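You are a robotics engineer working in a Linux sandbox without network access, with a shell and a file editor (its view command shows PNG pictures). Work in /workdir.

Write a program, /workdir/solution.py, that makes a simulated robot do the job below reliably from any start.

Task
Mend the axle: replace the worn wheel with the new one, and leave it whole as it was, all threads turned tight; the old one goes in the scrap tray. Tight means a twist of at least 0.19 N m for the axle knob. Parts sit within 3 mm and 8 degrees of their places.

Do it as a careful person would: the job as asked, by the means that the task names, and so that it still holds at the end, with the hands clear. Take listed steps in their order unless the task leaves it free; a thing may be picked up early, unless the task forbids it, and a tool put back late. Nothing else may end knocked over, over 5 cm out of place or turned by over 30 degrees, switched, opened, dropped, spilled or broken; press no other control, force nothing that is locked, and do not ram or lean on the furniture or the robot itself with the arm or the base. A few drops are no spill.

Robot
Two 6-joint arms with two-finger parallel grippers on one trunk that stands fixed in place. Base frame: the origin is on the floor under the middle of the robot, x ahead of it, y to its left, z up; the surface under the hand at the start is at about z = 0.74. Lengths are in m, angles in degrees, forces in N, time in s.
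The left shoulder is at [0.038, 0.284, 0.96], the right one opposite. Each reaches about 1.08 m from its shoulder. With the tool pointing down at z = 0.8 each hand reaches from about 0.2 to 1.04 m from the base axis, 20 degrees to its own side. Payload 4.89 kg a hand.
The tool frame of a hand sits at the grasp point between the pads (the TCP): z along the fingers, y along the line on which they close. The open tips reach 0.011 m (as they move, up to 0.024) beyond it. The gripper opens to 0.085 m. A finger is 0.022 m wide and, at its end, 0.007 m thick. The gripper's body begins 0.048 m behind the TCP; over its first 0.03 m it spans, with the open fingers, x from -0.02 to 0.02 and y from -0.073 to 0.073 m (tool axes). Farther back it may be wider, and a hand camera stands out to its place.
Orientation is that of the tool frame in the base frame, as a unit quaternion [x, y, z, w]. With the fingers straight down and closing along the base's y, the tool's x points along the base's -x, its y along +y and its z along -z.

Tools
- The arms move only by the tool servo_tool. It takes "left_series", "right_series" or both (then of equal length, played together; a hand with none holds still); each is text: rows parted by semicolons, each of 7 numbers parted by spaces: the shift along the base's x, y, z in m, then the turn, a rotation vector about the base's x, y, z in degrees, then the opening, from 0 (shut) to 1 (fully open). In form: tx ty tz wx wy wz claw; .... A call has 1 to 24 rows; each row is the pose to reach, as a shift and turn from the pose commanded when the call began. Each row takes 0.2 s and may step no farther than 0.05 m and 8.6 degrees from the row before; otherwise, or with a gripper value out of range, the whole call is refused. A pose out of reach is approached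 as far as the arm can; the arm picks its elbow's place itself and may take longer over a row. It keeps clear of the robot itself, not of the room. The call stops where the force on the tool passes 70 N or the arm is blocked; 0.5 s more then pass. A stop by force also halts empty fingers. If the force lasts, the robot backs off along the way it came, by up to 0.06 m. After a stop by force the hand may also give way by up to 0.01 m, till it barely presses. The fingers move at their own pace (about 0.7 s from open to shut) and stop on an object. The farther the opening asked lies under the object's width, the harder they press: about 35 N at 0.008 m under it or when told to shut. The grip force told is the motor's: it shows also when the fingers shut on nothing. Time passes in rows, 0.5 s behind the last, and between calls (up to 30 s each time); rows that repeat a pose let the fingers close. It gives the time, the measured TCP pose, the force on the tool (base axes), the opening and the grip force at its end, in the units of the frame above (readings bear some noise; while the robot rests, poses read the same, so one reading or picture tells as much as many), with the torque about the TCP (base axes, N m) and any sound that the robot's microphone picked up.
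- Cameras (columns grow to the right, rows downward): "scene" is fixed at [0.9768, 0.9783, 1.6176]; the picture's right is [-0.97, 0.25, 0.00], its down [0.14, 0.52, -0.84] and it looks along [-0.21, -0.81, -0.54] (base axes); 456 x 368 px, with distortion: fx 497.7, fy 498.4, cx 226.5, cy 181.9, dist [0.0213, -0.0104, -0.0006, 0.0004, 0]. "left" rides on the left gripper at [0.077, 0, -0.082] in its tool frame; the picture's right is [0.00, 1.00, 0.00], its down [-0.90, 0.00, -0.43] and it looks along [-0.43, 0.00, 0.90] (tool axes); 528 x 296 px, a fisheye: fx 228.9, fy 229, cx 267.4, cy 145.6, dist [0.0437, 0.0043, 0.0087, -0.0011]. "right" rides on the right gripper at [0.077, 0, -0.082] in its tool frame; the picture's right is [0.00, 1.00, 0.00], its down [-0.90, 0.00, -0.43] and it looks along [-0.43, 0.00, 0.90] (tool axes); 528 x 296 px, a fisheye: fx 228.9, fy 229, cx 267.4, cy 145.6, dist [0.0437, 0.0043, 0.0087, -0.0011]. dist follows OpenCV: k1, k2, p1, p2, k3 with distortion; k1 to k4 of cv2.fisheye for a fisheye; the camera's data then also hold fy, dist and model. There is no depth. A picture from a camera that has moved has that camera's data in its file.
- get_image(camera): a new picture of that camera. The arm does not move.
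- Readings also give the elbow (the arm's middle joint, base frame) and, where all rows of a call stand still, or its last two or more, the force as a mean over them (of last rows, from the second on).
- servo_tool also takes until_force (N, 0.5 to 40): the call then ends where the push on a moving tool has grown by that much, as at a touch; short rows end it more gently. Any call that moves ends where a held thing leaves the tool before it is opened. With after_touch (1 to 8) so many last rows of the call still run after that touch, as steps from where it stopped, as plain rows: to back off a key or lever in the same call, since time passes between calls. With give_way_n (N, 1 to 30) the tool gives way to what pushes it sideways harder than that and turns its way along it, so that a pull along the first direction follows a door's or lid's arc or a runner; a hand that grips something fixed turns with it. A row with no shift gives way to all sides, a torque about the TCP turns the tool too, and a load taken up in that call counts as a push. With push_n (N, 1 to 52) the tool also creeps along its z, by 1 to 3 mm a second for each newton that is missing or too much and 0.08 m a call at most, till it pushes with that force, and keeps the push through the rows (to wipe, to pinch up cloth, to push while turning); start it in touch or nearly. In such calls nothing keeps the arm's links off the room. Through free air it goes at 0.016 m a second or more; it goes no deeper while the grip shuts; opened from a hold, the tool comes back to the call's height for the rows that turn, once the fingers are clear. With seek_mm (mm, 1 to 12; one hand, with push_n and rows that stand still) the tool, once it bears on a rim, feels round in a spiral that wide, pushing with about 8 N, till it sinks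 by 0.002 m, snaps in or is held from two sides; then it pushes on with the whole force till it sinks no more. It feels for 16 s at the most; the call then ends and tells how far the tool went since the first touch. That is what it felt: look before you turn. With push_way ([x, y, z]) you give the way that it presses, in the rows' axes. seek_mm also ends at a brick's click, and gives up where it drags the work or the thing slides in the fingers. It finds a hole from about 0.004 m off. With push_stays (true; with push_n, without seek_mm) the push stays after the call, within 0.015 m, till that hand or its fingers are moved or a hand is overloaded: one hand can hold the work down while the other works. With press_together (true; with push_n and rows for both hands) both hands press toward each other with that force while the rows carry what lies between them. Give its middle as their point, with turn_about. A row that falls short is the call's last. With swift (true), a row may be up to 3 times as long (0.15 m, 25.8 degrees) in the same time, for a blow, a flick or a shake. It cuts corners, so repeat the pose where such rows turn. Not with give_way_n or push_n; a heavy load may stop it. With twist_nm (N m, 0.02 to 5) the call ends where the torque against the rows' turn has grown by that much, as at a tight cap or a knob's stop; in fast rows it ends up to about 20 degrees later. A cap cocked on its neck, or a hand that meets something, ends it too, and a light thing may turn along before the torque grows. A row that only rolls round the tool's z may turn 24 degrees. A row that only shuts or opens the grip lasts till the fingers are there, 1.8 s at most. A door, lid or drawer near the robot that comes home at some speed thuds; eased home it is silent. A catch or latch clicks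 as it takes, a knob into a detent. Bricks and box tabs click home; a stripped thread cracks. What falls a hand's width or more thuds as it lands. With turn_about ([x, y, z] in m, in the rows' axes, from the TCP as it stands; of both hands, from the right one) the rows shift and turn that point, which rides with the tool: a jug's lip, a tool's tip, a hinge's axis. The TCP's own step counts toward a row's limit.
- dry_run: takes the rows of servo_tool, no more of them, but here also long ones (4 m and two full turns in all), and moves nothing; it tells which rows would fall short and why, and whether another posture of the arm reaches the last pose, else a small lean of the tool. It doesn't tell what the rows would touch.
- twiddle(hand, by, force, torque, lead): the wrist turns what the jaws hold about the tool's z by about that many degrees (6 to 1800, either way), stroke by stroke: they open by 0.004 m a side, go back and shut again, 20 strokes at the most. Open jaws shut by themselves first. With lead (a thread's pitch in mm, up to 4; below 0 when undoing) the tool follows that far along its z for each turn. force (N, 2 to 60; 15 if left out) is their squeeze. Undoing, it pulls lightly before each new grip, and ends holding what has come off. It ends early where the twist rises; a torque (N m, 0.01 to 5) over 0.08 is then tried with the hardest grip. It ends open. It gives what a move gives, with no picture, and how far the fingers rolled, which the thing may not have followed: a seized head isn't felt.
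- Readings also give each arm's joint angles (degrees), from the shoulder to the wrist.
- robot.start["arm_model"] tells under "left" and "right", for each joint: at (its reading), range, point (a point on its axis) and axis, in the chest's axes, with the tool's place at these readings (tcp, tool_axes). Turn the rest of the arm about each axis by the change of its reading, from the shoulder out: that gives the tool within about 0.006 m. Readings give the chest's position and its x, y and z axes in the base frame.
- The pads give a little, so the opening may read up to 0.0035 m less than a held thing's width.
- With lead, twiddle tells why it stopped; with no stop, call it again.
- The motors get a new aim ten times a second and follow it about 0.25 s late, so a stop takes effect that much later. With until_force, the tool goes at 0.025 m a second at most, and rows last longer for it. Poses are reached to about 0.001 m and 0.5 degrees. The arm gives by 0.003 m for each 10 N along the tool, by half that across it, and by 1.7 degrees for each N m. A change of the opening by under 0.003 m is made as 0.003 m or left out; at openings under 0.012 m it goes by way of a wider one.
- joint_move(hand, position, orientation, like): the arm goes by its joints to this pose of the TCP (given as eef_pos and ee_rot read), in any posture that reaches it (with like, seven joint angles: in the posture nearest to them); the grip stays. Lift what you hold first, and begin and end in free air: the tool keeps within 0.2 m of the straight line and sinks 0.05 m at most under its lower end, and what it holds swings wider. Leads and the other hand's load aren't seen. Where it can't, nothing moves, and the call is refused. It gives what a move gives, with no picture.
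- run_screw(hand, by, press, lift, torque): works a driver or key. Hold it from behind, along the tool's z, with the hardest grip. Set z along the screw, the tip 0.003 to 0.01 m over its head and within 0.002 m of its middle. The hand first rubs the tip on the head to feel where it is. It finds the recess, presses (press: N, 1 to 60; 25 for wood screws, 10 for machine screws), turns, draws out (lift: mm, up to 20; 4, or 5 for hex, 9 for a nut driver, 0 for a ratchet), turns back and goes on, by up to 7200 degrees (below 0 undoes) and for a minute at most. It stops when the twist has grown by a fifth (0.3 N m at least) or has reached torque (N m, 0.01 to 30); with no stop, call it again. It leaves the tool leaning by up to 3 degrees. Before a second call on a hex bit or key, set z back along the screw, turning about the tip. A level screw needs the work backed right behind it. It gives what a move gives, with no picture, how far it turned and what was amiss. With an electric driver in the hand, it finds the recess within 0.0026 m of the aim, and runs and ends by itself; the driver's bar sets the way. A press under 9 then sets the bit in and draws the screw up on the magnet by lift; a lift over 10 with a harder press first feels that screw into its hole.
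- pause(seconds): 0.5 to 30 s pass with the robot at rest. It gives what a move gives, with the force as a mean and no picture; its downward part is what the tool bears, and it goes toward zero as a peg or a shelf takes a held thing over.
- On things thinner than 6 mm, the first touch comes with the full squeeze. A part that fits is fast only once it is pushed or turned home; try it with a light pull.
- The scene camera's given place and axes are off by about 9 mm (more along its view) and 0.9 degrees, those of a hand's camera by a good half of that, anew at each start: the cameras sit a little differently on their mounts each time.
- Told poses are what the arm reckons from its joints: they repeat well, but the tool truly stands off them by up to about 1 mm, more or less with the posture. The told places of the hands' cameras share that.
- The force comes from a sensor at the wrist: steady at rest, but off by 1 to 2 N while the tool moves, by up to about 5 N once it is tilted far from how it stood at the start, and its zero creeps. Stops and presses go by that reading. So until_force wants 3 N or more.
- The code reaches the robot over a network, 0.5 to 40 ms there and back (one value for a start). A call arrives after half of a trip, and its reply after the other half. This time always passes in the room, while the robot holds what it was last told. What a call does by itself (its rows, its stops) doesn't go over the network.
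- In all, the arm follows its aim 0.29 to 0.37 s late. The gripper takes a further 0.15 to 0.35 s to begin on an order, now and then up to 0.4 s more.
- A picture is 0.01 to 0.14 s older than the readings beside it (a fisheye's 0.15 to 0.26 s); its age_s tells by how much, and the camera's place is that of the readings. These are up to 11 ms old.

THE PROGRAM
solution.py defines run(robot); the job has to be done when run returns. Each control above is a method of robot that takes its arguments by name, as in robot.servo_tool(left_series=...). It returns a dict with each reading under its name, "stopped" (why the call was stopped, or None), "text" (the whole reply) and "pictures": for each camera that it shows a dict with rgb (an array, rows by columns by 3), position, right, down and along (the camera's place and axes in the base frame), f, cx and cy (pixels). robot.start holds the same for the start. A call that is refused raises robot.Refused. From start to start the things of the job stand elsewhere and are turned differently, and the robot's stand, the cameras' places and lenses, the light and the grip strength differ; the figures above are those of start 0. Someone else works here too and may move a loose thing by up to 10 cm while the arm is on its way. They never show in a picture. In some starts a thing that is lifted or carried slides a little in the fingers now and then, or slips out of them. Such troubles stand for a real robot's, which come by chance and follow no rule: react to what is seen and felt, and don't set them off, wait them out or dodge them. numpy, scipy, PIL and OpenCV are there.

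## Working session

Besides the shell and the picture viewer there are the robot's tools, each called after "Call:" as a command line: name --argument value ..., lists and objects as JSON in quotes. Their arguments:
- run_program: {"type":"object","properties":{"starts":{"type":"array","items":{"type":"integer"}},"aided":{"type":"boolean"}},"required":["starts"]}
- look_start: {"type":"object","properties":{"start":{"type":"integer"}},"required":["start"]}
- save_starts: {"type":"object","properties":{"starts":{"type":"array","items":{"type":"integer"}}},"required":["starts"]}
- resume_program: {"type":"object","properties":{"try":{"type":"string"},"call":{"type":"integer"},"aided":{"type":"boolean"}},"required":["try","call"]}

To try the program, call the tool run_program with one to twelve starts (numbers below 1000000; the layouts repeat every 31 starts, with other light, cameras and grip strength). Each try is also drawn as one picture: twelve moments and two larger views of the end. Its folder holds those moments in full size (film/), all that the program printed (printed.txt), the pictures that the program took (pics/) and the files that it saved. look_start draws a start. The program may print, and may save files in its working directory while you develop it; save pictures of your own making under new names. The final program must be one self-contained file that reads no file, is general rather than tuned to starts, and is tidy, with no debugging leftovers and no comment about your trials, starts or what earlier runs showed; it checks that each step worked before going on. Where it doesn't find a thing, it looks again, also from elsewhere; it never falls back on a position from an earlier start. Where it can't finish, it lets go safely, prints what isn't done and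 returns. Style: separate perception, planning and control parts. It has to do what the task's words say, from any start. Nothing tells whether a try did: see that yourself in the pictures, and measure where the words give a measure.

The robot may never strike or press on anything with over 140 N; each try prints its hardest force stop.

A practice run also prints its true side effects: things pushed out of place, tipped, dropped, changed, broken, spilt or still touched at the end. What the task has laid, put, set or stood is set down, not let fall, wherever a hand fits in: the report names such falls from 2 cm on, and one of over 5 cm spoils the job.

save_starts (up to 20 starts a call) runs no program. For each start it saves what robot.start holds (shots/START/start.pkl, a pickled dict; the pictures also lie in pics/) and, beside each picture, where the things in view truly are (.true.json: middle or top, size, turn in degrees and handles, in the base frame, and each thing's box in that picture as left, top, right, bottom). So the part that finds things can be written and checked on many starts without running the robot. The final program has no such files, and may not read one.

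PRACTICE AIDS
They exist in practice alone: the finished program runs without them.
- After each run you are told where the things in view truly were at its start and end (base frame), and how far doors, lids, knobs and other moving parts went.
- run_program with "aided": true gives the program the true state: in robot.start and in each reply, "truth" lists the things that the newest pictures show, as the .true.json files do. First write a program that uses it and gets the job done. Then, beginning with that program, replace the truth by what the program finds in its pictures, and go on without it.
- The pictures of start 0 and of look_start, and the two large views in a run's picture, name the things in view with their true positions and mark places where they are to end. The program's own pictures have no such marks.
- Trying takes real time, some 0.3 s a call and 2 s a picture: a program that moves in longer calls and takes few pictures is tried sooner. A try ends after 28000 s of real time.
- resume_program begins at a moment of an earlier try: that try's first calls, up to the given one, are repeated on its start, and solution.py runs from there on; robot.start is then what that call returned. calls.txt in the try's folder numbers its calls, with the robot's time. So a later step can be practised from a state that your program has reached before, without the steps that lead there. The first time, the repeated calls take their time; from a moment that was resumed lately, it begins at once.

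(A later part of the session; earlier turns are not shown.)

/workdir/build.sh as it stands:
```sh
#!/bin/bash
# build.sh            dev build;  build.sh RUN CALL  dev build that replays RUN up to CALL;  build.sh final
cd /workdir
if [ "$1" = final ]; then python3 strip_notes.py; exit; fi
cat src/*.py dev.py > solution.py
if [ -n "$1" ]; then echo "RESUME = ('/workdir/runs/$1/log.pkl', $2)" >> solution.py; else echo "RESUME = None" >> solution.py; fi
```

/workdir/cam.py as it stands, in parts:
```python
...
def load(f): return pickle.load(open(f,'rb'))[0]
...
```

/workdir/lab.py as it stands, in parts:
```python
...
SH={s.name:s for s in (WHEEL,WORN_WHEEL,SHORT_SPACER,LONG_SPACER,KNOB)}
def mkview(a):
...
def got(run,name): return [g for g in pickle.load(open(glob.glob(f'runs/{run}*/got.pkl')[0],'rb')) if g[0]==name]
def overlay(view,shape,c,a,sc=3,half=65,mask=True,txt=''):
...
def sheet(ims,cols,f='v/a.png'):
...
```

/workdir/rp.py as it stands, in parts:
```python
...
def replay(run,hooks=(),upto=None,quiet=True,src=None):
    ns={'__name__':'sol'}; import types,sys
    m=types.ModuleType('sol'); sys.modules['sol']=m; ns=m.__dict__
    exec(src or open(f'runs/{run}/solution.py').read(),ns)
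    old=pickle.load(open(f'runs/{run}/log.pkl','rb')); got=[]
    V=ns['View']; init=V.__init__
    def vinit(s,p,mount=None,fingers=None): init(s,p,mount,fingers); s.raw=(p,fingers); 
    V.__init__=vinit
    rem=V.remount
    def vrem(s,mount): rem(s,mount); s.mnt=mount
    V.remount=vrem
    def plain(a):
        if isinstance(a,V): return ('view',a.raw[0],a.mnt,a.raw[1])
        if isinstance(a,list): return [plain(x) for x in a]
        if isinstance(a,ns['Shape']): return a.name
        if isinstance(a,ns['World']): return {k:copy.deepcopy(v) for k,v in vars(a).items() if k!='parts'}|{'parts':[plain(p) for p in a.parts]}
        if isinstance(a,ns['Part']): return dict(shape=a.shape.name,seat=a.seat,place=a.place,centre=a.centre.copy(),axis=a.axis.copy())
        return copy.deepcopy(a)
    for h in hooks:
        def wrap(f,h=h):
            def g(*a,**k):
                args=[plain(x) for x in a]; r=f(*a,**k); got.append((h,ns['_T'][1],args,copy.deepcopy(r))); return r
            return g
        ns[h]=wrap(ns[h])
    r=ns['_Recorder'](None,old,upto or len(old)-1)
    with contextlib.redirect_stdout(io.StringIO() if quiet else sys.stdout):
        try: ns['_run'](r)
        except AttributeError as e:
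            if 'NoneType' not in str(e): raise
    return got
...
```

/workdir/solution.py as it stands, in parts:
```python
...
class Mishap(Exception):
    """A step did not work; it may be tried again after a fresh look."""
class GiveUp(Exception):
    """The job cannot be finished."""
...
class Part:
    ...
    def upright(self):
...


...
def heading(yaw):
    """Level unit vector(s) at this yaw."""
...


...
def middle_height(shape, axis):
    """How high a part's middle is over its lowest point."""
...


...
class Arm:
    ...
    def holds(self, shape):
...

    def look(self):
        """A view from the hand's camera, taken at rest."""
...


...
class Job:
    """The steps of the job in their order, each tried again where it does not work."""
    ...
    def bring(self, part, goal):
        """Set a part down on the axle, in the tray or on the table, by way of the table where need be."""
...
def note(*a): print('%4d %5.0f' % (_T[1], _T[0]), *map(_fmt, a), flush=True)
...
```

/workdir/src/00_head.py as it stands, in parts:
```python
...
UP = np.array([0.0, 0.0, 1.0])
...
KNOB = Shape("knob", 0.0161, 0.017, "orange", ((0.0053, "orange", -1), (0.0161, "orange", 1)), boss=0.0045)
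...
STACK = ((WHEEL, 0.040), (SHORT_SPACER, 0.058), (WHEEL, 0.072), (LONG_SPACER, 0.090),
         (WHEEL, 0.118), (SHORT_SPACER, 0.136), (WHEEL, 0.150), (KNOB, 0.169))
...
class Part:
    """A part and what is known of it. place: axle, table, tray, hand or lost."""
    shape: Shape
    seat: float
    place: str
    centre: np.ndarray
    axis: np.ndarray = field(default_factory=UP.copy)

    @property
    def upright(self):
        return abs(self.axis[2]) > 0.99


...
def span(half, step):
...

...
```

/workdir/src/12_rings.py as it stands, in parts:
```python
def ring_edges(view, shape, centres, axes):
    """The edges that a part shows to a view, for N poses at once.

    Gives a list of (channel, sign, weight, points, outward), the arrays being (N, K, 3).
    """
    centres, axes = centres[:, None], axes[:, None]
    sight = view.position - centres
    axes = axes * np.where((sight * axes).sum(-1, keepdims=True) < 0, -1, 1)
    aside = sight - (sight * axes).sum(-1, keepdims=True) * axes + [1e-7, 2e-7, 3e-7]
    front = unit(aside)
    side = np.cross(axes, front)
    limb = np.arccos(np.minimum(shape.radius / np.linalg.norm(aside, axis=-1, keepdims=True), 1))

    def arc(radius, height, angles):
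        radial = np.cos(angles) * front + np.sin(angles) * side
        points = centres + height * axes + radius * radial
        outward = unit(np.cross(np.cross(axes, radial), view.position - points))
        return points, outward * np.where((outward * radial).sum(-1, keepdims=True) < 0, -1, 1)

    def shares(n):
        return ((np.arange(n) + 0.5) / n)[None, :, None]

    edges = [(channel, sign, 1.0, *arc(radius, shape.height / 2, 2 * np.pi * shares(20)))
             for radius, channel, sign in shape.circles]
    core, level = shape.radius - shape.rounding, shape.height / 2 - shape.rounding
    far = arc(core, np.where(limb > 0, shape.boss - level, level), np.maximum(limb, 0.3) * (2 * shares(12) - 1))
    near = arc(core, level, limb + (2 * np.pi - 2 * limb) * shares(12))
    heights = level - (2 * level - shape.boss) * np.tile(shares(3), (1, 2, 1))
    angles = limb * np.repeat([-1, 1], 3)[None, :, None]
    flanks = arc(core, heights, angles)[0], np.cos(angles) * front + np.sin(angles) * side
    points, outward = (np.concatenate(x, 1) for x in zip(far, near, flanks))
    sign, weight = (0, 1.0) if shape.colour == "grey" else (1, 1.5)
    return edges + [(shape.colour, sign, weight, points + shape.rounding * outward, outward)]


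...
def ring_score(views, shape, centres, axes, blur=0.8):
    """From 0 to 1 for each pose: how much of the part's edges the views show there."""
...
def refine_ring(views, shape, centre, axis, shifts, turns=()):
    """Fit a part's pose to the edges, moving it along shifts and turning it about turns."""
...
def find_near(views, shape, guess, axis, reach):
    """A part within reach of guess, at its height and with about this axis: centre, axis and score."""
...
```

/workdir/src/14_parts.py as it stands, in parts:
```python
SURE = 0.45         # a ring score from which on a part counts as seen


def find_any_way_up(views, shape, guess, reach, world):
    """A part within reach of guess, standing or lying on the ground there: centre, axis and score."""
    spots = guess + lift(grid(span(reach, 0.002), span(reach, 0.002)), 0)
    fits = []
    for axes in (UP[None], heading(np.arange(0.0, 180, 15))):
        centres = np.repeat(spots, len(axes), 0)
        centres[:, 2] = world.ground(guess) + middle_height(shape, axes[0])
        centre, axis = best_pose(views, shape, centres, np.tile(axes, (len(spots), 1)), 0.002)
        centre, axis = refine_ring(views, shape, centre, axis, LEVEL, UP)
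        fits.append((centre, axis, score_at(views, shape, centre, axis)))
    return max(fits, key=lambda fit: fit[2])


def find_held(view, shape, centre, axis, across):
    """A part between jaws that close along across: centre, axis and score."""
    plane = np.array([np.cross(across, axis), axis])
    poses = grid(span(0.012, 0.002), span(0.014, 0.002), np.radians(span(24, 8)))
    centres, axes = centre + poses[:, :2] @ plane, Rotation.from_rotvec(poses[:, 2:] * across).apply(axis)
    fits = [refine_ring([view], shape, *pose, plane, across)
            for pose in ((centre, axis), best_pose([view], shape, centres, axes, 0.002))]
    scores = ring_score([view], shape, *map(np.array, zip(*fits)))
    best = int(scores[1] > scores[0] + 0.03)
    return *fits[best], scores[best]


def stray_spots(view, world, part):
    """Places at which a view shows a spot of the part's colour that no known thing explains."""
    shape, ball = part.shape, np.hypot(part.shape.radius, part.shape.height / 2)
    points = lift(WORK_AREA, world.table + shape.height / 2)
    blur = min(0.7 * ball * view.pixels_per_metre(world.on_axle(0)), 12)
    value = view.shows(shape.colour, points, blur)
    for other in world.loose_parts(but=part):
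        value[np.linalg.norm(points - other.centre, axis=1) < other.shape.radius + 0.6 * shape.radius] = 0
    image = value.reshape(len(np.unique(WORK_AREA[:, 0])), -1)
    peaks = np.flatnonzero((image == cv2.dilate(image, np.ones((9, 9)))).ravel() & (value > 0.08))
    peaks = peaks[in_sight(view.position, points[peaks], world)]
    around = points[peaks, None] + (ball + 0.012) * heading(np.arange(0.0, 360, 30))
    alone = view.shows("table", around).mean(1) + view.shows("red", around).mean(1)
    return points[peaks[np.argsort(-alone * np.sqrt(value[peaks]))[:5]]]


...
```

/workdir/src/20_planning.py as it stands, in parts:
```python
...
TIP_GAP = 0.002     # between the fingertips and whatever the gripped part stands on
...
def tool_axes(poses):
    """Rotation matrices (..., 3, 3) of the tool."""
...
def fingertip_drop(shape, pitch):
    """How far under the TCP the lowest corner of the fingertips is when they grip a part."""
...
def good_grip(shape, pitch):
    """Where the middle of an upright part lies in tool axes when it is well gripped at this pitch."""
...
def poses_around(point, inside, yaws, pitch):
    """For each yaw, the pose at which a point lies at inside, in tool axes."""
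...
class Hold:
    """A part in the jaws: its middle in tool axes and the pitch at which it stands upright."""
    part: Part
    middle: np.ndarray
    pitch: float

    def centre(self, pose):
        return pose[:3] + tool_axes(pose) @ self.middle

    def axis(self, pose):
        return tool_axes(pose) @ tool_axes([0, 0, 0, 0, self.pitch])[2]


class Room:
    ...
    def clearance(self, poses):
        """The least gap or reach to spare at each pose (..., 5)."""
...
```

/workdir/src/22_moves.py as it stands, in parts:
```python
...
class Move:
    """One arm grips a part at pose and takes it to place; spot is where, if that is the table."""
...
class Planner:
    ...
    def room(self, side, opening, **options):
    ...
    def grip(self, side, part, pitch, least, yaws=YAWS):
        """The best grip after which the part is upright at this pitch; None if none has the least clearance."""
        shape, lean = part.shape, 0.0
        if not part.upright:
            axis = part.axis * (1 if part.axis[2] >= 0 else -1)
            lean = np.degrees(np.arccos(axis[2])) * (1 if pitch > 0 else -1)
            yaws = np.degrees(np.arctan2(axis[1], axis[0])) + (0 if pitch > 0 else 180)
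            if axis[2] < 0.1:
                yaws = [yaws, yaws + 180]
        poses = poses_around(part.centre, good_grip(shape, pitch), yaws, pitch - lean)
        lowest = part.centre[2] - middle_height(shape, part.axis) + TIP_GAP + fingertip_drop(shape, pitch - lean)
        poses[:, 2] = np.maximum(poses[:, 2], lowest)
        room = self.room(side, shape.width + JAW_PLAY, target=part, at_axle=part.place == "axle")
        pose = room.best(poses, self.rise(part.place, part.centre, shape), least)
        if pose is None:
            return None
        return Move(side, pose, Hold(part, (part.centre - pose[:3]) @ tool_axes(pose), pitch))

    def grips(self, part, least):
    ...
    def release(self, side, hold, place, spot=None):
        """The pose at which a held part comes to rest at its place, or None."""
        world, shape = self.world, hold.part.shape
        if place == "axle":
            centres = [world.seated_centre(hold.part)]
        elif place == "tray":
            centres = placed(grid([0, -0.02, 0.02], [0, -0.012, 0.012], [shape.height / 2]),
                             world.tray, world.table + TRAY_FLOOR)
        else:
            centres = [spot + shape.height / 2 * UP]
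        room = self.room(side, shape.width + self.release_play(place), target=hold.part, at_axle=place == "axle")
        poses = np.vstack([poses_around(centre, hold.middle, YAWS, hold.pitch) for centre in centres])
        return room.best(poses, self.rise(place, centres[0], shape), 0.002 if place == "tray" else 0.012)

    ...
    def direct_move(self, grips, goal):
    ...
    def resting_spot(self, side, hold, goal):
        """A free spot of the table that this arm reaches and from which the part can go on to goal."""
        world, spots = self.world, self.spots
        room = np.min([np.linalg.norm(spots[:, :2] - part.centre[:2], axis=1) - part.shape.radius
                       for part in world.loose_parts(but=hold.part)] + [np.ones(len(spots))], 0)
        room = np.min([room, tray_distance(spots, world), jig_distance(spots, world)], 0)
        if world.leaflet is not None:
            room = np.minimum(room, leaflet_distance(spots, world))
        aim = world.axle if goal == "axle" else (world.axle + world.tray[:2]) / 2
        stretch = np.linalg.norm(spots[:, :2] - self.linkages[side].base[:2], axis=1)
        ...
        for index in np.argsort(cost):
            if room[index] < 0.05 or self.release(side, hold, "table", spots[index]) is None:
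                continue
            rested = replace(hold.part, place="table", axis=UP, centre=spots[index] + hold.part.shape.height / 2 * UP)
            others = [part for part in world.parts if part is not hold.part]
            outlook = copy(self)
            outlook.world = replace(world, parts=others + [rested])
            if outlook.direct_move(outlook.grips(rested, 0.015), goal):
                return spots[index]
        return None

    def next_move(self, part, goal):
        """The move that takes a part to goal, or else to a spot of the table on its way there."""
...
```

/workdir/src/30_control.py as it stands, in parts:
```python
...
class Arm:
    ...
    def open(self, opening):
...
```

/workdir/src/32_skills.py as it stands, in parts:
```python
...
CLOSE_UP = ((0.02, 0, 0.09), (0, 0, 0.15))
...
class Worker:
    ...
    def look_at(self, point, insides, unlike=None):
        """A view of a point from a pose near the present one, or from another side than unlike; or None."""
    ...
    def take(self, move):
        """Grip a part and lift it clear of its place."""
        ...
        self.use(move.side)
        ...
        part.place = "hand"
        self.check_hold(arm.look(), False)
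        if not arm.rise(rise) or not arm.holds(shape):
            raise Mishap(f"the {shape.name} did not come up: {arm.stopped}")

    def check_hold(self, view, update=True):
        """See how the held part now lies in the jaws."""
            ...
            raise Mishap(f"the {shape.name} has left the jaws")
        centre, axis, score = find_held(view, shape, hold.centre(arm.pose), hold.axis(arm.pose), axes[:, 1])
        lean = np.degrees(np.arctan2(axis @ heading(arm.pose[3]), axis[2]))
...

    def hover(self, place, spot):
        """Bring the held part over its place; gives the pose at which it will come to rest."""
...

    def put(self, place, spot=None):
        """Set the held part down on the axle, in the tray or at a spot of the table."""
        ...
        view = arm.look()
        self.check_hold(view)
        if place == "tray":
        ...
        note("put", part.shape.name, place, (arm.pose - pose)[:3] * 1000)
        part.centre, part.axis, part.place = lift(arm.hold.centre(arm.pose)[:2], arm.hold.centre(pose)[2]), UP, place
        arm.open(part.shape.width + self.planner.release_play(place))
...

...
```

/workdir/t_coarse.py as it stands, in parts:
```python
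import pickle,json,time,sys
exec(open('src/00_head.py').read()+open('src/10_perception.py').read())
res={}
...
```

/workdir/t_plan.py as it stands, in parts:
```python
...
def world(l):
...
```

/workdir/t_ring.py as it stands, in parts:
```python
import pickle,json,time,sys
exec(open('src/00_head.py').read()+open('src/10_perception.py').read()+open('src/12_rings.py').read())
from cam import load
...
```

```bash
cd /workdir && python3 - <<'E'
import pickle
l=pickle.load(open('runs/013_start39/log.pkl','rb'))
def show(a,b,side):
    for n in range(a,b):
        name,kw,r=l[n]
        k={a:(b if not isinstance(b,str) or len(b)<20 else b.split(';')[-1]+' x%d'%len(b.split(';'))) for a,b in kw.items()}
        print(n,name,k,r.get('t'),r.get(side+'_eef_pos'),r.get(side+'_width'),r.get(side+'_ft_force'),r.get('stopped'))
        for t in r.get('truth',[]) if name=='get_image' else []:
            if 'centre' in t and 'leaf' not in t['name'] and 'tray' not in t['name']: print('       ',t['name'],t['centre'],t['tilt'])
show(211,223,'left')
show(332,351,'right')
E
```

```text
211 pause {'seconds': 0.5} 403.6 [0.8829, 0.0624, 0.7614] 0.0508 [0.0, 0.0, 0.3] None
212 get_image {'camera': 'left'} None None None None None
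        wheel [0.85, -0.1, 0.789] 0
        short spacer [0.85, -0.1, 0.805] 0
        wheel [0.881, 0.063, 0.749] 0
        long spacer [0.976, -0.15, 0.754] 0
        wheel [0.675, -0.4, 0.749] 0
        wheel [0.775, -0.349, 0.749] 0
        axle knob [0.775, -0.25, 0.748] 0
        worn wheel [0.839, 0.213, 0.753] 0
213 servo_tool {'left_series': ' 0.00000 0.00000 0.05000 0.00000 0.00000 0.00000 0.46118 x11', 'until_force': 15.0} 406.6 [0.883, 0.0623, 0.8114] 0.0508 [0.1, 0.2, -1.2] None
214 servo_tool {'left_series': ' -0.27820 0.10521 0.27460 0.19006 -0.16111 -28.99236 0.46118 x11'} 410.0 [0.6045, 0.1677, 1.0859] 0.0505 [0.3, -0.4, -0.7] None
215 servo_tool {'left_series': ' -0.11413 0.04957 -0.06628 -0.13500 -0.15096 15.83503 0.46118 x4'} 411.6 [0.4905, 0.217, 1.0197] 0.0505 [0.3, -0.4, -1.3] None
216 servo_tool {'left_series': ' -0.05298 -0.19901 -0.11350 0.22019 -0.07424 -13.93321 0.46118 x6'} 413.5 [0.4369, 0.0184, 0.9062] 0.0505 [0.3, 0.5, -0.5] None
217 servo_tool {'left_series': ' -0.01090 -0.04385 -0.09480 0.08771 0.21174 -3.41854 0.46118 x3'} 414.8 [0.4262, -0.0254, 0.8114] 0.0505 [0.1, 0.8, -0.6] None
218 pause {'seconds': 0.5} 415.8 [0.4263, -0.0255, 0.8115] 0.0505 [0.2, 1.0, -0.7] None
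219 get_image {'camera': 'left'} None None None None None
        wheel [0.85, -0.1, 0.789] 0
        wheel [0.426, -0.025, 0.81] 0
        long spacer [0.976, -0.15, 0.754] 0
        wheel [0.675, -0.4, 0.749] 0
        wheel [0.775, -0.349, 0.749] 0
        axle knob [0.775, -0.25, 0.748] 0
        worn wheel [0.839, 0.213, 0.753] 0
220 servo_tool {'left_series': '-0.00030 0.00005 -0.00010 -0.36143 0.02569 0.28380 0.46118 x1'} 416.9 [0.4263, -0.0255, 0.8114] 0.0505 [0.7, 0.7, -0.6] None
221 servo_tool {'left_series': ' 0.00000 0.00000 -0.05800 0.00000 0.00000 0.00000 0.46118 x18', 'until_force': 4.0} 420.6 [0.4265, -0.0256, 0.7611] 0.0505 [0.5, 0.4, -0.1] stopped in row 16 (left hand): the force on the tool changed by as much as was asked; the commanded pose now lies on the row's line, as far along as the tool got
222 servo_tool {'left_series': '0.00000 0.00000 0.00000 0.00000 0.00000 0.00000 0.83765 x1'} 422.1 [0.4265, -0.0256, 0.7611] 0.0713 [0.5, 0.5, -0.4] None
332 pause {'seconds': 0.5} 632.8 [0.851, -0.1006, 0.9795] 0.0508 [0.2, 0.1, 0.1] None
333 get_image {'camera': 'right'} None None None None None
        wheel [0.85, -0.1, 0.789] 0
        wheel [0.85, -0.1, 0.821] 0
        long spacer [0.85, -0.1, 0.844] 0
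        wheel [0.85, -0.1, 0.867] 0
        short spacer [0.849, -0.1, 0.883] 0
        wheel [0.851, -0.1, 0.967] 0
        axle knob [0.775, -0.25, 0.748] 0
        worn wheel [0.839, 0.213, 0.753] 0
334 servo_tool {'right_series': '-0.00024 0.00030 -0.00030 0.22711 0.02990 0.06805 0.46118 x1'} 634.8 [0.8502, -0.0999, 0.9792] 0.0508 [0.4, 0.4, -0.1] None
335 servo_tool {'right_series': ' 0.00056 -0.00040 -0.02300 0.22711 0.02990 0.06805 0.46118 x4', 'until_force': 4.0} 636.5 [0.8506, -0.1002, 0.9561] 0.0508 [0.2, 0.2, 0.3] None
336 servo_tool {'right_series': ' 0.00000 0.00000 -0.01600 0.00000 0.00000 0.00000 0.46118 x10', 'until_force': 4.0} 639.2 [0.8508, -0.1002, 0.9399] 0.0508 [0.4, 0.6, 0.6] None
337 servo_tool {'right_series': ' 0.00000 0.00000 -0.03620 0.00000 0.00000 0.00000 0.46118 x14', 'until_force': 6.0} 641.7 [0.8505, -0.1003, 0.918] 0.0508 [0.5, 0.2, 1.3] stopped in row 10 (right hand): the force on the tool changed by as much as was asked; the commanded pose now lies on the row's line, as far along as the tool got
338 servo_tool {'right_series': ' 0.00000 0.00000 0.00000 0.00000 0.00000 0.00000 0.46118 x3', 'push_n': 6, 'seek_mm': 5, 'push_way': [0, 0, -1]} 646.3 [0.8494, -0.0995, 0.9181] 0.0508 [1.9, -0.2, 1.2] stopped in row 3 (right hand): it sank and bears again, or is held from two sides; the commanded pose is now the measured one
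339 servo_tool {'right_series': ' 0.00000 0.00000 -0.01440 0.00000 0.00000 0.00000 0.46118 x9', 'until_force': 6.0} 647.7 [0.8494, -0.0997, 0.918] 0.0508 [1.1, 0.4, 1.5] stopped in row 4 (right hand): the force on the tool changed by as much as was asked; the commanded pose now lies on the row's line, as far along as the tool got
340 servo_tool {'right_series': ' 0.00000 0.00000 0.00000 0.00000 0.00000 0.00000 0.46118 x3', 'push_n': 6, 'seek_mm': 5, 'push_way': [0, 0, -1]} 656.8 [0.8503, -0.0999, 0.9181] 0.0508 [-0.3, -0.1, 2.2] stopped in row 3 (right hand): it sank and bears again, or is held from two sides; the commanded pose is now the measured one
341 servo_tool {'right_series': ' 0.00000 0.00000 -0.01440 0.00000 0.00000 0.00000 0.46118 x9', 'until_force': 6.0} 658.2 [0.8503, -0.1, 0.9181] 0.0508 [0.1, 0.2, 1.7] stopped in row 4 (right hand): the force on the tool changed by as much as was asked; the commanded pose now lies on the row's line, as far along as the tool got
342 servo_tool {'right_series': ' 0.00000 0.00000 0.00000 0.00000 0.00000 0.00000 0.46118 x3', 'push_n': 6, 'seek_mm': 5, 'push_way': [0, 0, -1]} 675.5 [0.8502, -0.1007, 0.918] 0.0508 [-4.3, 6.8, 6.4] None
343 servo_tool {'right_series': ' 0.00000 0.00000 0.06846 0.00000 0.00000 0.00000 0.46118 x14', 'until_force': 15.0} 679.0 [0.8523, -0.1041, 0.983] 0.0508 [0.5, 0.2, -0.6] None
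344 servo_tool {'right_series': ' -0.01870 -0.06014 -0.01266 -0.24935 -0.12918 -5.31392 0.46118 x2'} 680.4 [0.8333, -0.1638, 0.9704] 0.0508 [0.2, 0.5, 0.0] None
345 servo_tool {'right_series': ' -0.05754 -0.18647 -0.15870 -0.12976 -0.22192 -16.90359 0.46118 x7'} 682.5 [0.7762, -0.3503, 0.8124] 0.0391 [0.5, 0.4, 0.8] stopped in row 7 (right hand): the held thing left the tool; the commanded pose is now the measured one
346 servo_tool {'right_series': '0.00000 0.00000 0.00000 0.00000 0.00000 0.00000 0.72000 x1'} 683.8 [0.7762, -0.3503, 0.8123] 0.0611 [0.6, 0.6, 0.8] None
347 servo_tool {'right_series': ' 0.00000 0.00000 0.01666 0.00000 0.00000 0.00000 0.72000 x4', 'until_force': 15.0} 685.3 [0.7757, -0.3503, 0.8292] 0.0611 [0.7, 0.5, 0.2] None
348 servo_tool {'right_series': ' -0.01866 0.00515 0.20976 0.27221 0.31105 -7.31847 1.00000 x6'} 687.3 [0.7571, -0.345, 1.0386] 0.0853 [0.2, 0.2, 0.5] None
349 pause {'seconds': 0.5} 688.3 [0.7573, -0.3452, 1.0388] 0.0853 [0.4, 0.5, 0.6] None
350 get_image {'camera': 'right'} None None None None None
        wheel [0.85, -0.1, 0.789] 0
        wheel [0.85, -0.1, 0.821] 0
        long spacer [0.85, -0.1, 0.844] 0
        wheel [0.85, -0.1, 0.867] 0
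        short spacer [0.85, -0.1, 0.883] 0
        wheel [0.814, -0.262, 0.749] 180
        axle knob [0.771, -0.248, 0.748] 0
        worn wheel [0.839, 0.213, 0.753] 0
```

```bash
cd /workdir && cat > t_held.py <<'E'
from lab import *
import sys
ims=[]
for run in ('013_start39','013_start52','013_start54'):
    log=pickle.load(open(f'runs/{run}/log.pkl','rb'))
    for h,n,args,res in got(run,'find_held'):
        v,shape,c,a,across=args; v=mkview(v); sh=SH[shape]
        tr=log[n][2].get('truth',[])
        best=min((t for t in tr if 'centre' in t),key=lambda t:np.linalg.norm(np.array(t['centre'])-c))
        head=np.cross(across,UP); B=np.c_[head,across,UP]
        pitch=np.degrees(np.arccos(-Rotation.from_quat(log[n-1][2][log[n][1]['camera']+'_ee_rot']).as_matrix()[2,2]))
        d=span(0.016,0.0005)
        s=ring_score([v],sh,c+d[:,None]*UP,np.tile(a,(len(d),1)))
        k=s.argmax(); sec=s[np.abs(d-d[k])>0.003].max()
        cc,_=refine_ring([v],sh,c+d[k]*UP,a,UP)
        print(run[4:],n,'%-13s'%shape,'pitch %2.0f'%pitch,'true',np.round((np.array(best['centre'])-c)@B*1000,1),'1d %.1f ref %.1f'%(d[k]*1000,(cc-c)[2]*1000),'%.2f second %.2f'%(s[k],sec))
        if run.endswith('54') and len(ims)<24: ims.append(overlay(v,sh,cc,a,sc=2,half=75,txt='%d %.2f'%(n,s[k])))
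sheet(ims,6)
E
python3 t_held.py
```

```text
start39 75 knob          pitch  0 true [-0.6  0.1  1.5] 1d -0.5 ref -0.7 0.82 second 0.52
start39 80 knob          pitch  0 true [-0.6 -0.6  0.8] 1d -1.0 ref -1.0 0.82 second 0.49
start39 91 wheel         pitch  0 true [-0.7  0.2  1. ] 1d -3.0 ref -2.5 0.74 second 0.62
start39 96 wheel         pitch  0 true [-0.8 -0.5  0.8] 1d -2.5 ref -1.8 0.78 second 0.58
start39 107 short spacer  pitch  0 true [0.2 0.1 1. ] 1d 11.0 ref 11.4 0.57 second 0.52
start39 112 short spacer  pitch  0 true [0.  0.1 0.6] 1d -0.5 ref -0.8 0.63 second 0.39
start39 123 wheel         pitch 35 true [-0.4  0.5  1. ] 1d -1.5 ref -1.3 0.63 second 0.33
start39 128 wheel         pitch 35 true [-0.1 -0.1  0.7] 1d -1.5 ref -1.2 0.77 second 0.38
start39 139 long spacer   pitch 35 true [-0.3  0.8  1. ] 1d -0.5 ref -1.1 0.57 second 0.38
start39 144 long spacer   pitch 35 true [-0.2 -0.4  1.4] 1d -1.0 ref -1.2 0.75 second 0.40
start39 155 worn wheel    pitch 35 true [-0.2  0.6  1. ] 1d -1.5 ref -0.7 0.57 second 0.33
start39 161 worn wheel    pitch 35 true [-1.8  0.   0. ] 1d -3.0 ref -2.5 0.77 second 0.41
start39 194 worn wheel    pitch  0 true [-1.1 -0.3  0.4] 1d 0.0 ref 0.2 0.90 second 0.56
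start39 200 worn wheel    pitch  0 true [-0.8  0.3  0. ] 1d -1.0 ref -0.9 0.58 second 0.41
start39 212 wheel         pitch  0 true [-1.7  0.1  1. ] 1d -1.0 ref -0.6 0.84 second 0.51
start39 219 wheel         pitch  0 true [-0.3  0.1 11.9] 1d 11.0 ref 12.0 0.82 second 0.56
start39 235 wheel         pitch 35 true [ 0.9 -0.1  1. ] 1d -1.0 ref -0.6 0.66 second 0.36
start39 240 wheel         pitch 35 true [0.2 0.5 0.6] 1d -1.0 ref -0.8 0.68 second 0.32
start39 259 long spacer   pitch 35 true [ 2.2 -0.2  1. ] 1d -1.0 ref -1.1 0.72 second 0.46
start39 264 long spacer   pitch 35 true [1.  0.5 1.4] 1d -0.5 ref -0.6 0.75 second 0.39
start39 282 wheel         pitch 35 true [ 0.8 -0.2  1. ] 1d -0.5 ref -0.3 0.78 second 0.54
start39 287 wheel         pitch 35 true [0.4 0.1 1.5] 1d -0.5 ref -0.4 0.73 second 0.36
start39 305 short spacer  pitch  0 true [1.3 0.4 1. ] 1d 0.0 ref -0.0 0.68 second 0.51
start39 310 short spacer  pitch  0 true [ 0.9 -0.4  1.6] 1d 1.0 ref 0.4 0.53 second 0.41
start39 328 wheel         pitch  0 true [0.1 0.4 1. ] 1d -1.5 ref -0.7 0.88 second 0.61
start39 333 wheel         pitch  0 true [0.1 0.6 1.2] 1d -1.0 ref -0.7 0.78 second 0.53
start39 365 wheel         pitch  0 true [0.6 0.1 1. ] 1d -1.5 ref -0.9 0.82 second 0.56
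start39 370 wheel         pitch  0 true [ 0.5 -0.4  1.4] 1d -1.5 ref -1.2 0.79 second 0.58
start39 387 knob          pitch  0 true [0.4 0.6 1.5] 1d 0.0 ref -0.2 0.86 second 0.47
start39 392 knob          pitch  0 true [ 0.4 -0.5  0.8] 1d 0.0 ref 0.0 0.80 second 0.45
start52 74 knob          pitch  0 true [-0.1 -0.1  0.5] 1d 0.0 ref -0.1 0.74 second 0.36
start52 79 knob          pitch  0 true [-0.3 -0.3  0.5] 1d -0.5 ref -0.1 0.75 second 0.38
start52 90 wheel         pitch  0 true [-0.1 -0.4  0. ] 1d -0.5 ref -0.5 0.75 second 0.51
start52 95 wheel         pitch  0 true [-0.5  0.4 -0.3] 1d -1.0 ref -0.3 0.82 second 0.53
start52 106 short spacer  pitch  0 true [-0.2 -0.2  0. ] 1d -1.0 ref -0.7 0.71 second 0.57
start52 111 short spacer  pitch  0 true [-0.3 -0.3  0.1] 1d -0.5 ref -0.6 0.74 second 0.44
start52 121 wheel         pitch 35 true [-0.1 -0.2  0. ] 1d -0.5 ref -0.4 0.62 second 0.31
start52 126 wheel         pitch 35 true [0.3 0.7 0.1] 1d -0.5 ref -0.5 0.71 second 0.42
start52 136 long spacer   pitch 35 true [-0.1 -0.2  0. ] 1d 0.0 ref -0.0 0.55 second 0.37
start52 141 long spacer   pitch 35 true [-0.7 -0.4 -0.4] 1d -0.5 ref -0.2 0.67 second 0.36
start52 152 worn wheel    pitch 35 true [-0.1 -0.5  0. ] 1d 0.0 ref 0.2 0.66 second 0.37
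start52 157 worn wheel    pitch 35 true [0.5 0.2 0.1] 1d 0.0 ref 0.2 0.77 second 0.42
start52 189 worn wheel    pitch 35 true [0.3 0.  0.5] 1d 0.0 ref 0.2 0.77 second 0.40
start52 194 worn wheel    pitch 35 true [0.6 0.5 1.1] 1d 0.0 ref 0.3 0.77 second 0.43
start52 207 wheel         pitch 35 true [ 0.5 -0.2  0. ] 1d -0.5 ref -0.2 0.57 second 0.35
start52 212 wheel         pitch 35 true [ 0.3 -0.1  0.5] 1d -0.5 ref -0.1 0.65 second 0.38
start52 229 long spacer   pitch 35 true [-0.5  0.7  0. ] 1d 0.0 ref -0.2 0.67 second 0.66
start52 234 long spacer   pitch 35 true [-0.2  0.4  0.4] 1d -1.5 ref -0.8 0.70 second 0.44
start52 250 wheel         pitch 35 true [-0.   0.3  0. ] 1d -0.5 ref -0.3 0.64 second 0.44
start52 255 wheel         pitch 35 true [ 0.2  0.5 -0.2] 1d -0.5 ref -0.1 0.65 second 0.36
start52 272 short spacer  pitch  0 true [-0.1  0.1  0. ] 1d 0.0 ref 0.1 0.90 second 0.57
start52 277 short spacer  pitch  0 true [0.3 0.  0.4] 1d 0.5 ref 0.5 0.85 second 0.57
start52 294 wheel         pitch  0 true [0.6 0.3 0. ] 1d -0.5 ref 0.3 0.84 second 0.55
start52 299 wheel         pitch  0 true [0.5 0.3 0. ] 1d 1.0 ref 0.8 0.78 second 0.57
start52 317 knob          pitch  0 true [0.1 0.2 0.5] 1d 0.0 ref 0.3 0.76 second 0.34
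start52 322 knob          pitch  0 true [-0.   0.8  0.3] 1d 0.5 ref 0.6 0.76 second 0.40
start54 75 knob          pitch  0 true [-0.8  0.2  0.4] 1d -0.5 ref -0.6 0.82 second 0.40
start54 80 knob          pitch  0 true [-0.7 -0.  -0.1] 1d -1.0 ref -0.8 0.82 second 0.38
start54 91 wheel         pitch  0 true [-0.8 -0.1 -0.1] 1d -3.0 ref -2.8 0.73 second 0.59
start54 97 wheel         pitch  0 true [-0.9 -0.5 -5.5] 1d -7.5 ref -6.7 0.89 second 0.63
start54 108 short spacer  pitch  0 true [-0.8  0.  -0.1] 1d 11.0 ref 10.7 0.51 second 0.50
start54 113 short spacer  pitch  0 true [-0.4  0.3  0.4] 1d -1.0 ref -0.8 0.90 second 0.44
start54 124 wheel         pitch 35 true [-0.7 -0.9 -0.1] 1d -1.0 ref -0.9 0.58 second 0.34
start54 129 wheel         pitch 35 true [-0.8  0.  -0. ] 1d -2.0 ref -1.7 0.67 second 0.36
start54 140 long spacer   pitch 35 true [-0.   0.5 -0.1] 1d -2.5 ref -1.6 0.59 second 0.36
start54 145 long spacer   pitch 34 true [-0.5  0.1  0. ] 1d -1.0 ref -1.2 0.59 second 0.36
start54 156 worn wheel    pitch 35 true [ 0.  -0.2 -0.1] 1d -1.0 ref -0.1 0.47 second 0.37
start54 162 worn wheel    pitch 35 true [-0.2 -0.3 -1.8] 1d 1.0 ref 0.7 0.59 second 0.51
start54 195 worn wheel    pitch  0 true [ 0.5  0.3 -0.2] 1d 0.5 ref 0.2 0.89 second 0.61
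start54 200 worn wheel    pitch  0 true [ 0.4  0.1 -0.2] 1d 0.0 ref -0.0 0.78 second 0.48
start54 212 wheel         pitch  0 true [ 0.6  0.1 -0.1] 1d -0.5 ref -0.1 0.87 second 0.62
start54 217 wheel         pitch  0 true [-0.5  0.2 -0.4] 1d -1.0 ref -1.0 0.88 second 0.57
start54 232 wheel         pitch 35 true [ 0.1 -0.4 -0.1] 1d -1.0 ref -0.6 0.65 second 0.44
start54 237 wheel         pitch 35 true [-1.2  0.3  0. ] 1d -2.0 ref -1.8 0.65 second 0.36
start54 256 long spacer   pitch 35 true [ 1.3 -0.6 -0.1] 1d -1.0 ref -0.8 0.58 second 0.51
start54 261 long spacer   pitch 35 true [ 0.7 -0.   0.2] 1d -0.5 ref -0.6 0.58 second 0.42
start54 279 wheel         pitch 35 true [ 1.5 -0.3 -0.1] 1d -1.0 ref -0.7 0.56 second 0.41
start54 284 wheel         pitch 35 true [ 1.  -0.4 -0.3] 1d -0.5 ref -0.3 0.59 second 0.33
start54 302 short spacer  pitch  0 true [ 0.   0.1 -0.2] 1d -1.0 ref -0.7 0.84 second 0.57
start54 307 short spacer  pitch  0 true [-0.9  0.3  0. ] 1d -0.5 ref -0.0 0.47 second 0.35
start54 338 wheel         pitch  0 true [-0.7  0.3 -0.1] 1d -1.5 ref -0.6 0.86 second 0.59
start54 344 wheel         pitch  0 true [-0.2  0.4 -0.1] 1d -2.0 ref -1.3 0.75 second 0.57
start54 361 knob          pitch  1 true [-0.9  0.2  0.4] 1d -1.0 ref -0.7 0.78 second 0.37
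start54 366 knob          pitch  0 true [0.1 0.4 0.2] 1d -0.5 ref -0.7 0.79 second 0.38
```

```bash
cd /workdir && cat > t_slide.py <<'E'
"""true in-hand motion of the held part, per call, in aided runs"""
import pickle,sys,glob,numpy as np
from scipy.spatial.transform import Rotation as R
np.set_printoptions(precision=1,suppress=True)
for run in sys.argv[1:]:
    l=pickle.load(open(f'{run}/log.pkl','rb')); last={}; state=None; have=0
    for n,(name,kw,r) in enumerate(l):
        if 'left_eef_pos' in r: state=r
        if 'truth' not in r: continue
        have+=1
        for side in ('left','right'):
            p=np.array(state[side+'_eef_pos']); A=R.from_quat(state[side+'_ee_rot']).as_matrix()
            c=[t for t in r['truth'] if 'centre' in t and np.linalg.norm(np.array(t['centre'])-p)<0.03 and abs(t['size'][0]-state[side+'_width'])<0.005]
            if not c or state[side+'_grasp_force']<10: last[side]=None; continue
            t=min(c,key=lambda t:np.linalg.norm(np.array(t['centre'])-p-0.012*A[:,2])); q=(np.array(t['centre'])-p)@A*1000
            if last.get(side) is not None and np.linalg.norm(q-last[side][1])>2.5:
                print(run,last[side][0],'->',n,name,t['name'],'pitch %.0f'%np.degrees(np.arccos(-A[2,2])),'tool',q-last[side][1],'world',A@(q-last[side][1]),'tilt',last[side][2],t['tilt'],'z %.3f'%p[2])
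            last[side]=n,q,t['tilt']
    print(run,'replies with truth',have,'of',len(l))
E
python3 t_slide.py runs/013_*
```

```text
runs/013_start39 213 -> 214 servo_tool wheel pitch 0 tool [-0.1 -0.3 -4.5] world [-0.1 -0.4  4.5] tilt 0 0 z 1.086
runs/013_start39 216 -> 217 servo_tool wheel pitch 0 tool [ 0.  -0.4 -5.8] world [-0.3 -0.3  5.8] tilt 0 0 z 0.811
runs/013_start39 334 -> 335 servo_tool wheel pitch 0 tool [-0.6 -0.1  6.9] world [ 0.6  0.2 -6.9] tilt 0 0 z 0.956
runs/013_start39 replies with truth 451 of 451
runs/013_start52 replies with truth 383 of 383
runs/013_start54 94 -> 95 servo_tool wheel pitch 0 tool [-0.2 -0.4  5.6] world [ 0.  -0.4 -5.6] tilt 1 1 z 0.814
runs/013_start54 replies with truth 428 of 428
```

```bash
cd /workdir && cp -r src src_013 && python3 - <<'E'
import re
def sub(f,a,b,n=1):
    s=open(f).read(); assert s.count(a)>=1,(f,a); assert n!=1 or s.count(a)==1,(f,a,s.count(a)); open(f,'w').write(s.replace(a,b))
# --- world
sub('src/00_head.py','''    """A part and what is known of it. place: axle, table, tray, hand or lost."""''','''    """A part and what is known of it. place: axle, table, tray, hand or lost; axis points to its top."""''')
sub('src/00_head.py','return abs(self.axis[2]) > 0.99','return self.axis[2] > 0.99')
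# --- rings
sub('src/12_rings.py','''    axes = axes * np.where((sight * axes).sum(-1, keepdims=True) < 0, -1, 1)
''','''    underside = (sight * axes).sum(-1, keepdims=True) < 0
    axes = np.where(underside, -axes, axes)
''')
sub('src/12_rings.py','''    edges = [(channel, sign, 1.0, *arc(radius, shape.height / 2, 2 * np.pi * shares(20)))
             for radius, channel, sign in shape.circles]
    core, level = shape.radius - shape.rounding, shape.height / 2 - shape.rounding
    far = arc(core, np.where(limb > 0, shape.boss - level, level), np.maximum(limb, 0.3) * (2 * shares(12) - 1))
    near = arc(core, level, limb + (2 * np.pi - 2 * limb) * shares(12))
    heights = level - (2 * level - shape.boss) * np.tile(shares(3), (1, 2, 1))
''','''    core, depth = shape.radius - shape.rounding, shape.height - shape.boss - 2 * shape.rounding
    level = shape.height / 2 - shape.rounding - shape.boss * underside
    edges = [(channel, sign, 1.0, *arc(radius, level if radius == core else shape.height / 2, 2 * np.pi * shares(20)))
             for radius, channel, sign in shape.circles]
    far = arc(core, level - depth * (limb > 0), np.maximum(limb, 0.3) * (2 * shares(12) - 1))
    near = arc(core, level, limb + (2 * np.pi - 2 * limb) * shares(12))
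    heights = level - depth * np.tile(shares(3), (1, 2, 1))
''')
E
cat > t_seat.py <<'E'
from lab import *
for run in ('012','013_start39','013_start52','013_start54'):
    for h,n,args,res in got(run,'find_near'):
        vs,shape,c,a,reach=args; v=mkview(vs[0]); sh=SH[shape]
        if reach==0.0015:
            seats=[s+p.height/2 for p,s in STACK]; t=c[2]-(0.009 if sh is KNOB else 0); k=np.argmin([abs(t-0.74-s) for s in seats]); table=t-seats[k]
            out='%s %d %-13s here %.2f'%(run,n,shape,find_near([v],sh,c,UP,.0015)[2])
            if k<7:
                p=STACK[k+1][0]; cc=np.r_[c[:2],table+seats[k+1]+(0.009 if p is KNOB else 0)]
                f=find_near([v],p,cc,UP,.0015); out+='  absent %-13s %.2f %.1f'%(p.name,f[2],1000*np.linalg.norm(f[0]-cc))
            print(out)
        elif sh is KNOB:
            print(run,n,'knob up %.2f down %.2f'%(find_near([v],sh,c,UP,reach)[2],find_near([v],sh,c,-UP,reach)[2]),reach)
E
python3 t_seat.py
```

```text
012 8 knob up 1.00 down 1.00 0.045
012 8 knob up 1.00 down 0.99 0.045
012 30 knob up 0.99 down 0.99 0.021
012 30 knob up 0.99 down 0.98 0.021
012 30 knob up 0.98 down 0.94 0.021
012 30 knob up 0.96 down 0.87 0.021
012 30 knob up 0.98 down 0.96 0.021
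012 30 knob up 1.00 down 1.00 0.021
012 184 wheel         here 0.80  absent long spacer   0.36 0.5
012 206 long spacer   here 0.63  absent wheel         0.19 2.1
012 227 wheel         here 0.78  absent short spacer  0.40 0.6
012 248 short spacer  here 0.81  absent wheel         0.42 2.2
012 269 wheel         here 0.82  absent knob          0.19 3.1
012 273 knob up 0.98 down 0.96 0.012
012 290 knob          here 0.98
013_start39 8 knob up 0.93 down 0.73 0.045
013_start39 8 knob up 0.89 down 0.68 0.045
013_start39 30 knob up 0.97 down 0.92 0.021
013_start39 30 knob up 0.90 down 0.87 0.021
013_start39 30 knob up 0.91 down 0.71 0.021
013_start39 30 knob up 0.94 down 0.88 0.021
013_start39 30 knob up 0.91 down 0.71 0.021
013_start39 30 knob up 0.83 down 0.78 0.021
013_start39 250 wheel         here 0.81  absent long spacer   0.34 0.3
013_start39 273 long spacer   here 0.73  absent wheel         0.17 3.8
013_start39 296 wheel         here 0.78  absent short spacer  0.36 1.1
013_start39 319 short spacer  here 0.86  absent wheel         0.36 2.5
013_start39 378 wheel         here 0.89  absent knob          0.20 3.1
013_start39 382 knob up 0.98 down 0.94 0.018
013_start39 399 knob          here 0.94
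013_start52 8 knob up 0.96 down 0.78 0.045
013_start52 8 knob up 0.97 down 0.77 0.045
013_start52 30 knob up 0.97 down 0.97 0.021
013_start52 30 knob up 1.00 down 0.99 0.021
013_start52 30 knob up 0.97 down 0.86 0.021
013_start52 30 knob up 0.99 down 0.97 0.021
013_start52 30 knob up 0.92 down 0.81 0.021
013_start52 30 knob up 1.00 down 0.99 0.021
013_start52 220 wheel         here 0.80  absent long spacer   0.35 1.1
013_start52 242 long spacer   here 0.62  absent wheel         0.16 2.2
013_start52 264 wheel         here 0.79  absent short spacer  0.34 1.0
013_start52 285 short spacer  here 0.79  absent wheel         0.41 3.4
013_start52 308 wheel         here 0.84  absent knob          0.16 2.5
013_start52 312 knob up 0.98 down 0.94 0.018
013_start52 330 knob          here 0.98
013_start54 8 knob up 0.87 down 0.67 0.045
013_start54 8 knob up 0.86 down 0.65 0.045
013_start54 30 knob up 0.88 down 0.77 0.021
013_start54 30 knob up 0.72 down 0.72 0.021
013_start54 30 knob up 0.86 down 0.66 0.021
013_start54 30 knob up 0.87 down 0.72 0.021
013_start54 30 knob up 0.88 down 0.66 0.021
013_start54 30 knob up 0.63 down 0.69 0.021
013_start54 247 wheel         here 0.79  absent long spacer   0.32 0.6
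013_start54 270 long spacer   here 0.68  absent wheel         0.18 1.4
013_start54 292 wheel         here 0.78  absent short spacer  0.37 0.6
013_start54 315 short spacer  here 0.80  absent wheel         0.35 2.9
013_start54 352 wheel         here 0.87  absent knob          0.18 3.3
013_start54 356 knob up 0.97 down 0.89 0.018
013_start54 374 knob          here 0.92
```

```bash
cd /workdir && python3 - <<'E'
def sub(f,a,b,n=1):
    s=open(f).read(); assert s.count(a)>=1,(f,a); assert n!=1 or s.count(a)==1,(f,a,s.count(a)); open(f,'w').write(s.replace(a,b))
# --- perception
f='src/14_parts.py'; s=open(f).read()
a=s.index('def find_held'); b=s.index('def stray_spots')
s=s[:a]+'''def find_slide(view, shape, centre, axis):
    """How far a held part shows over where it is thought to be."""
    slides = span(SLIDE, 0.0005)
    scores = ring_score([view], shape, centre + np.outer(slides, UP), np.tile(axis, (len(slides), 1)))
    return slides[(scores + 0.08 * (np.abs(slides) < 0.002)).argmax()]


'''+s[b:]
s=s.replace('''SURE = 0.45         # a ring score from which on a part counts as seen
''','''SURE = 0.45         # a ring score from which on a part counts as seen
SLIDE = 0.014       # how far a part may slide in the jaws and still be held
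''')
s=s.replace('''    for axes in (UP[None], heading(np.arange(0.0, 180, 15))):
        centres = np.repeat(spots, len(axes), 0)
''','''    for axes, sign in product((UP[None], heading(np.arange(0.0, 180, 15))), (1, -1) if shape.boss else (1,)):
        centres = np.repeat(spots, len(axes), 0)
''').replace('np.tile(axes, (len(spots), 1)), 0.002)','np.tile(sign * axes, (len(spots), 1)), 0.002)')
open(f,'w').write(s)
# --- planning
sub('src/20_planning.py','''    """A part in the jaws: its middle in tool axes and the pitch at which it stands upright."""
    part: Part
    middle: np.ndarray
    pitch: float
''','''    """A part in the jaws: its middle and its axis in tool axes, and the pitch at which it is set down."""
    part: Part
    middle: np.ndarray
    top: np.ndarray
    pitch: float
''')
sub('src/20_planning.py','''        return tool_axes(pose) @ tool_axes([0, 0, 0, 0, self.pitch])[2]
''','''        return tool_axes(pose) @ self.top

    @property
    def resting_height(self):
        return middle_height(self.part.shape, self.axis([0, 0, 0, 0, self.pitch]))
''')
f='src/22_moves.py'
sub(f,'''        """The best grip after which the part is upright at this pitch; None if none has the least clearance."""
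        shape, lean = part.shape, 0.0
        if not part.upright:
            axis = part.axis * (1 if part.axis[2] >= 0 else -1)
            lean = np.degrees(np.arccos(axis[2])) * (1 if pitch > 0 else -1)
            yaws = np.degrees(np.arctan2(axis[1], axis[0])) + (0 if pitch > 0 else 180)
            if axis[2] < 0.1:
                yaws = [yaws, yaws + 180]
        poses = poses_around(part.centre, good_grip(shape, pitch), yaws, pitch - lean)
        lowest = part.centre[2] - middle_height(shape, part.axis) + TIP_GAP + fingertip_drop(shape, pitch - lean)
''','''        """The best grip for setting a part down at this pitch; None if none has the least clearance.

        A part that lies or leans is set down upright; one that is upside down is set on its rim first.
        """
        shape, axis = part.shape, part.axis
        lean = 0.0 if part.upright else np.sign(pitch) * np.degrees(np.arccos(axis[2]) - (axis[2] < -0.4) * np.pi / 2)
        if abs(axis[2]) < 0.99:
            either_way = abs(axis[2]) < 0.1 and not shape.boss
            yaws = np.degrees(np.arctan2(axis[1], axis[0])) + 180 * ((pitch < 0) + np.arange(1 + either_way))
        poses = poses_around(part.centre, good_grip(shape, pitch), yaws, pitch - lean)
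        lowest = part.centre[2] - middle_height(shape, axis) + TIP_GAP + fingertip_drop(shape, pitch - lean)
''')
sub(f,'''        return Move(side, pose, Hold(part, (part.centre - pose[:3]) @ tool_axes(pose), pitch))
''','''        top = axis @ tool_axes(pose) if axis[2] < -0.4 else UP @ tool_axes([0, 0, 0, 0, pitch])
        return Move(side, pose, Hold(part, (part.centre - pose[:3]) @ tool_axes(pose), top, pitch))
''')
sub(f,'''            centres = [spot + shape.height / 2 * UP]
''','''            centres = [spot + hold.resting_height * UP]
''')
sub(f,'''            if room[index] < 0.05 or self.release(side, hold, "table", spots[index]) is None:
                continue
            rested = replace(hold.part, place="table", axis=UP, centre=spots[index] + hold.part.shape.height / 2 * UP)
            others = [part for part in world.parts if part is not hold.part]
            outlook = copy(self)
            outlook.world = replace(world, parts=others + [rested])
            if outlook.direct_move(outlook.grips(rested, 0.015), goal):
                return spots[index]
''','''            pose = self.release(side, hold, "table", spots[index]) if room[index] > 0.05 else None
            if pose is None:
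                continue
            rested = replace(hold.part, place="table", centre=hold.centre(pose), axis=hold.axis(pose))
            outlook = copy(self)
            outlook.world = replace(world, parts=[part for part in world.parts if part is not hold.part] + [rested])
            grips = outlook.grips(rested, 0.015 if rested.upright else 0.008)
            if outlook.direct_move(grips, goal) if rested.upright else grips:
                return spots[index]
''')
f='src/32_skills.py'; s=open(f).read()
a=s.index('    def check_hold'); b=s.index('    def hover')
s=s[:a]+'''    def follow_slide(self, view):
        """See whether the held part has slid in the jaws, and reckon with that from here on."""
        arm, hold = self.arm, self.arm.hold
        if not arm.holds(hold.part.shape):
            raise Mishap(f"the {hold.part.shape.name} has left the jaws")
        slide = find_slide(view, hold.part.shape, hold.centre(arm.pose), hold.axis(arm.pose))
        note("slide", hold.part.shape.name, slide * 1000)
        if abs(slide) > 0.0025:
            hold.middle = hold.middle + slide * UP @ tool_axes(arm.pose)
        return abs(slide) > 0.0025

'''+s[b:]
s=s.replace('''        self.check_hold(arm.look(), False)
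''','').replace('self.check_hold(view)','self.follow_slide(view)')
s=s.replace('''arm.hold.centre(pose)[2]), UP, place''','''arm.hold.centre(pose)[2]), arm.hold.axis(pose), place''')
open(f,'w').write(s)
E
grep -n "STEP taking" runs/013_start52/printed.txt
cat > exp1.py <<'E'

def _exp(self):
    w=self.worker; k=self.knob
    self.bring(k,'table')
    for flip in range(2):
        k.axis=-UP
        for step in range(2):
            m=self.planner.next_move(k,'table'); note('flip',m.side,m.pose,m.hold.pitch,m.spot)
            if flip==0 and step==1: pass
            w.take(m); w.put('table',m.spot); note('now',k.centre,k.axis)
            v=w.look_at(k.centre,CLOSE_UP); v2=w.look_at(k.centre,CLOSE_UP,unlike=v)
            note('anyway',find_any_way_up([v,v2],KNOB,k.centre,0.024,self.world))
    raise GiveUp('exp')
Job.take_apart=_exp
E
./build.sh 013_start52 68 && cat exp1.py >> solution.py; sed -n 60,72p runs/013_start52/calls.txt | cut -c1-150
```

```text
17:  68   140 STEP taking the axle apart
60 123.6 s servo_tool
61 127.1 s servo_tool
62 128.0 s servo_tool
63 129.5 s servo_tool
64 133.1 s servo_tool
65 134.0 s servo_tool
66 135.6 s servo_tool
67 137.0 s servo_tool
68 139.5 s servo_tool
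69 144.8 s servo_tool
70 145.7 s servo_tool
71 148.1 s servo_tool
72 149.5 s servo_tool
```

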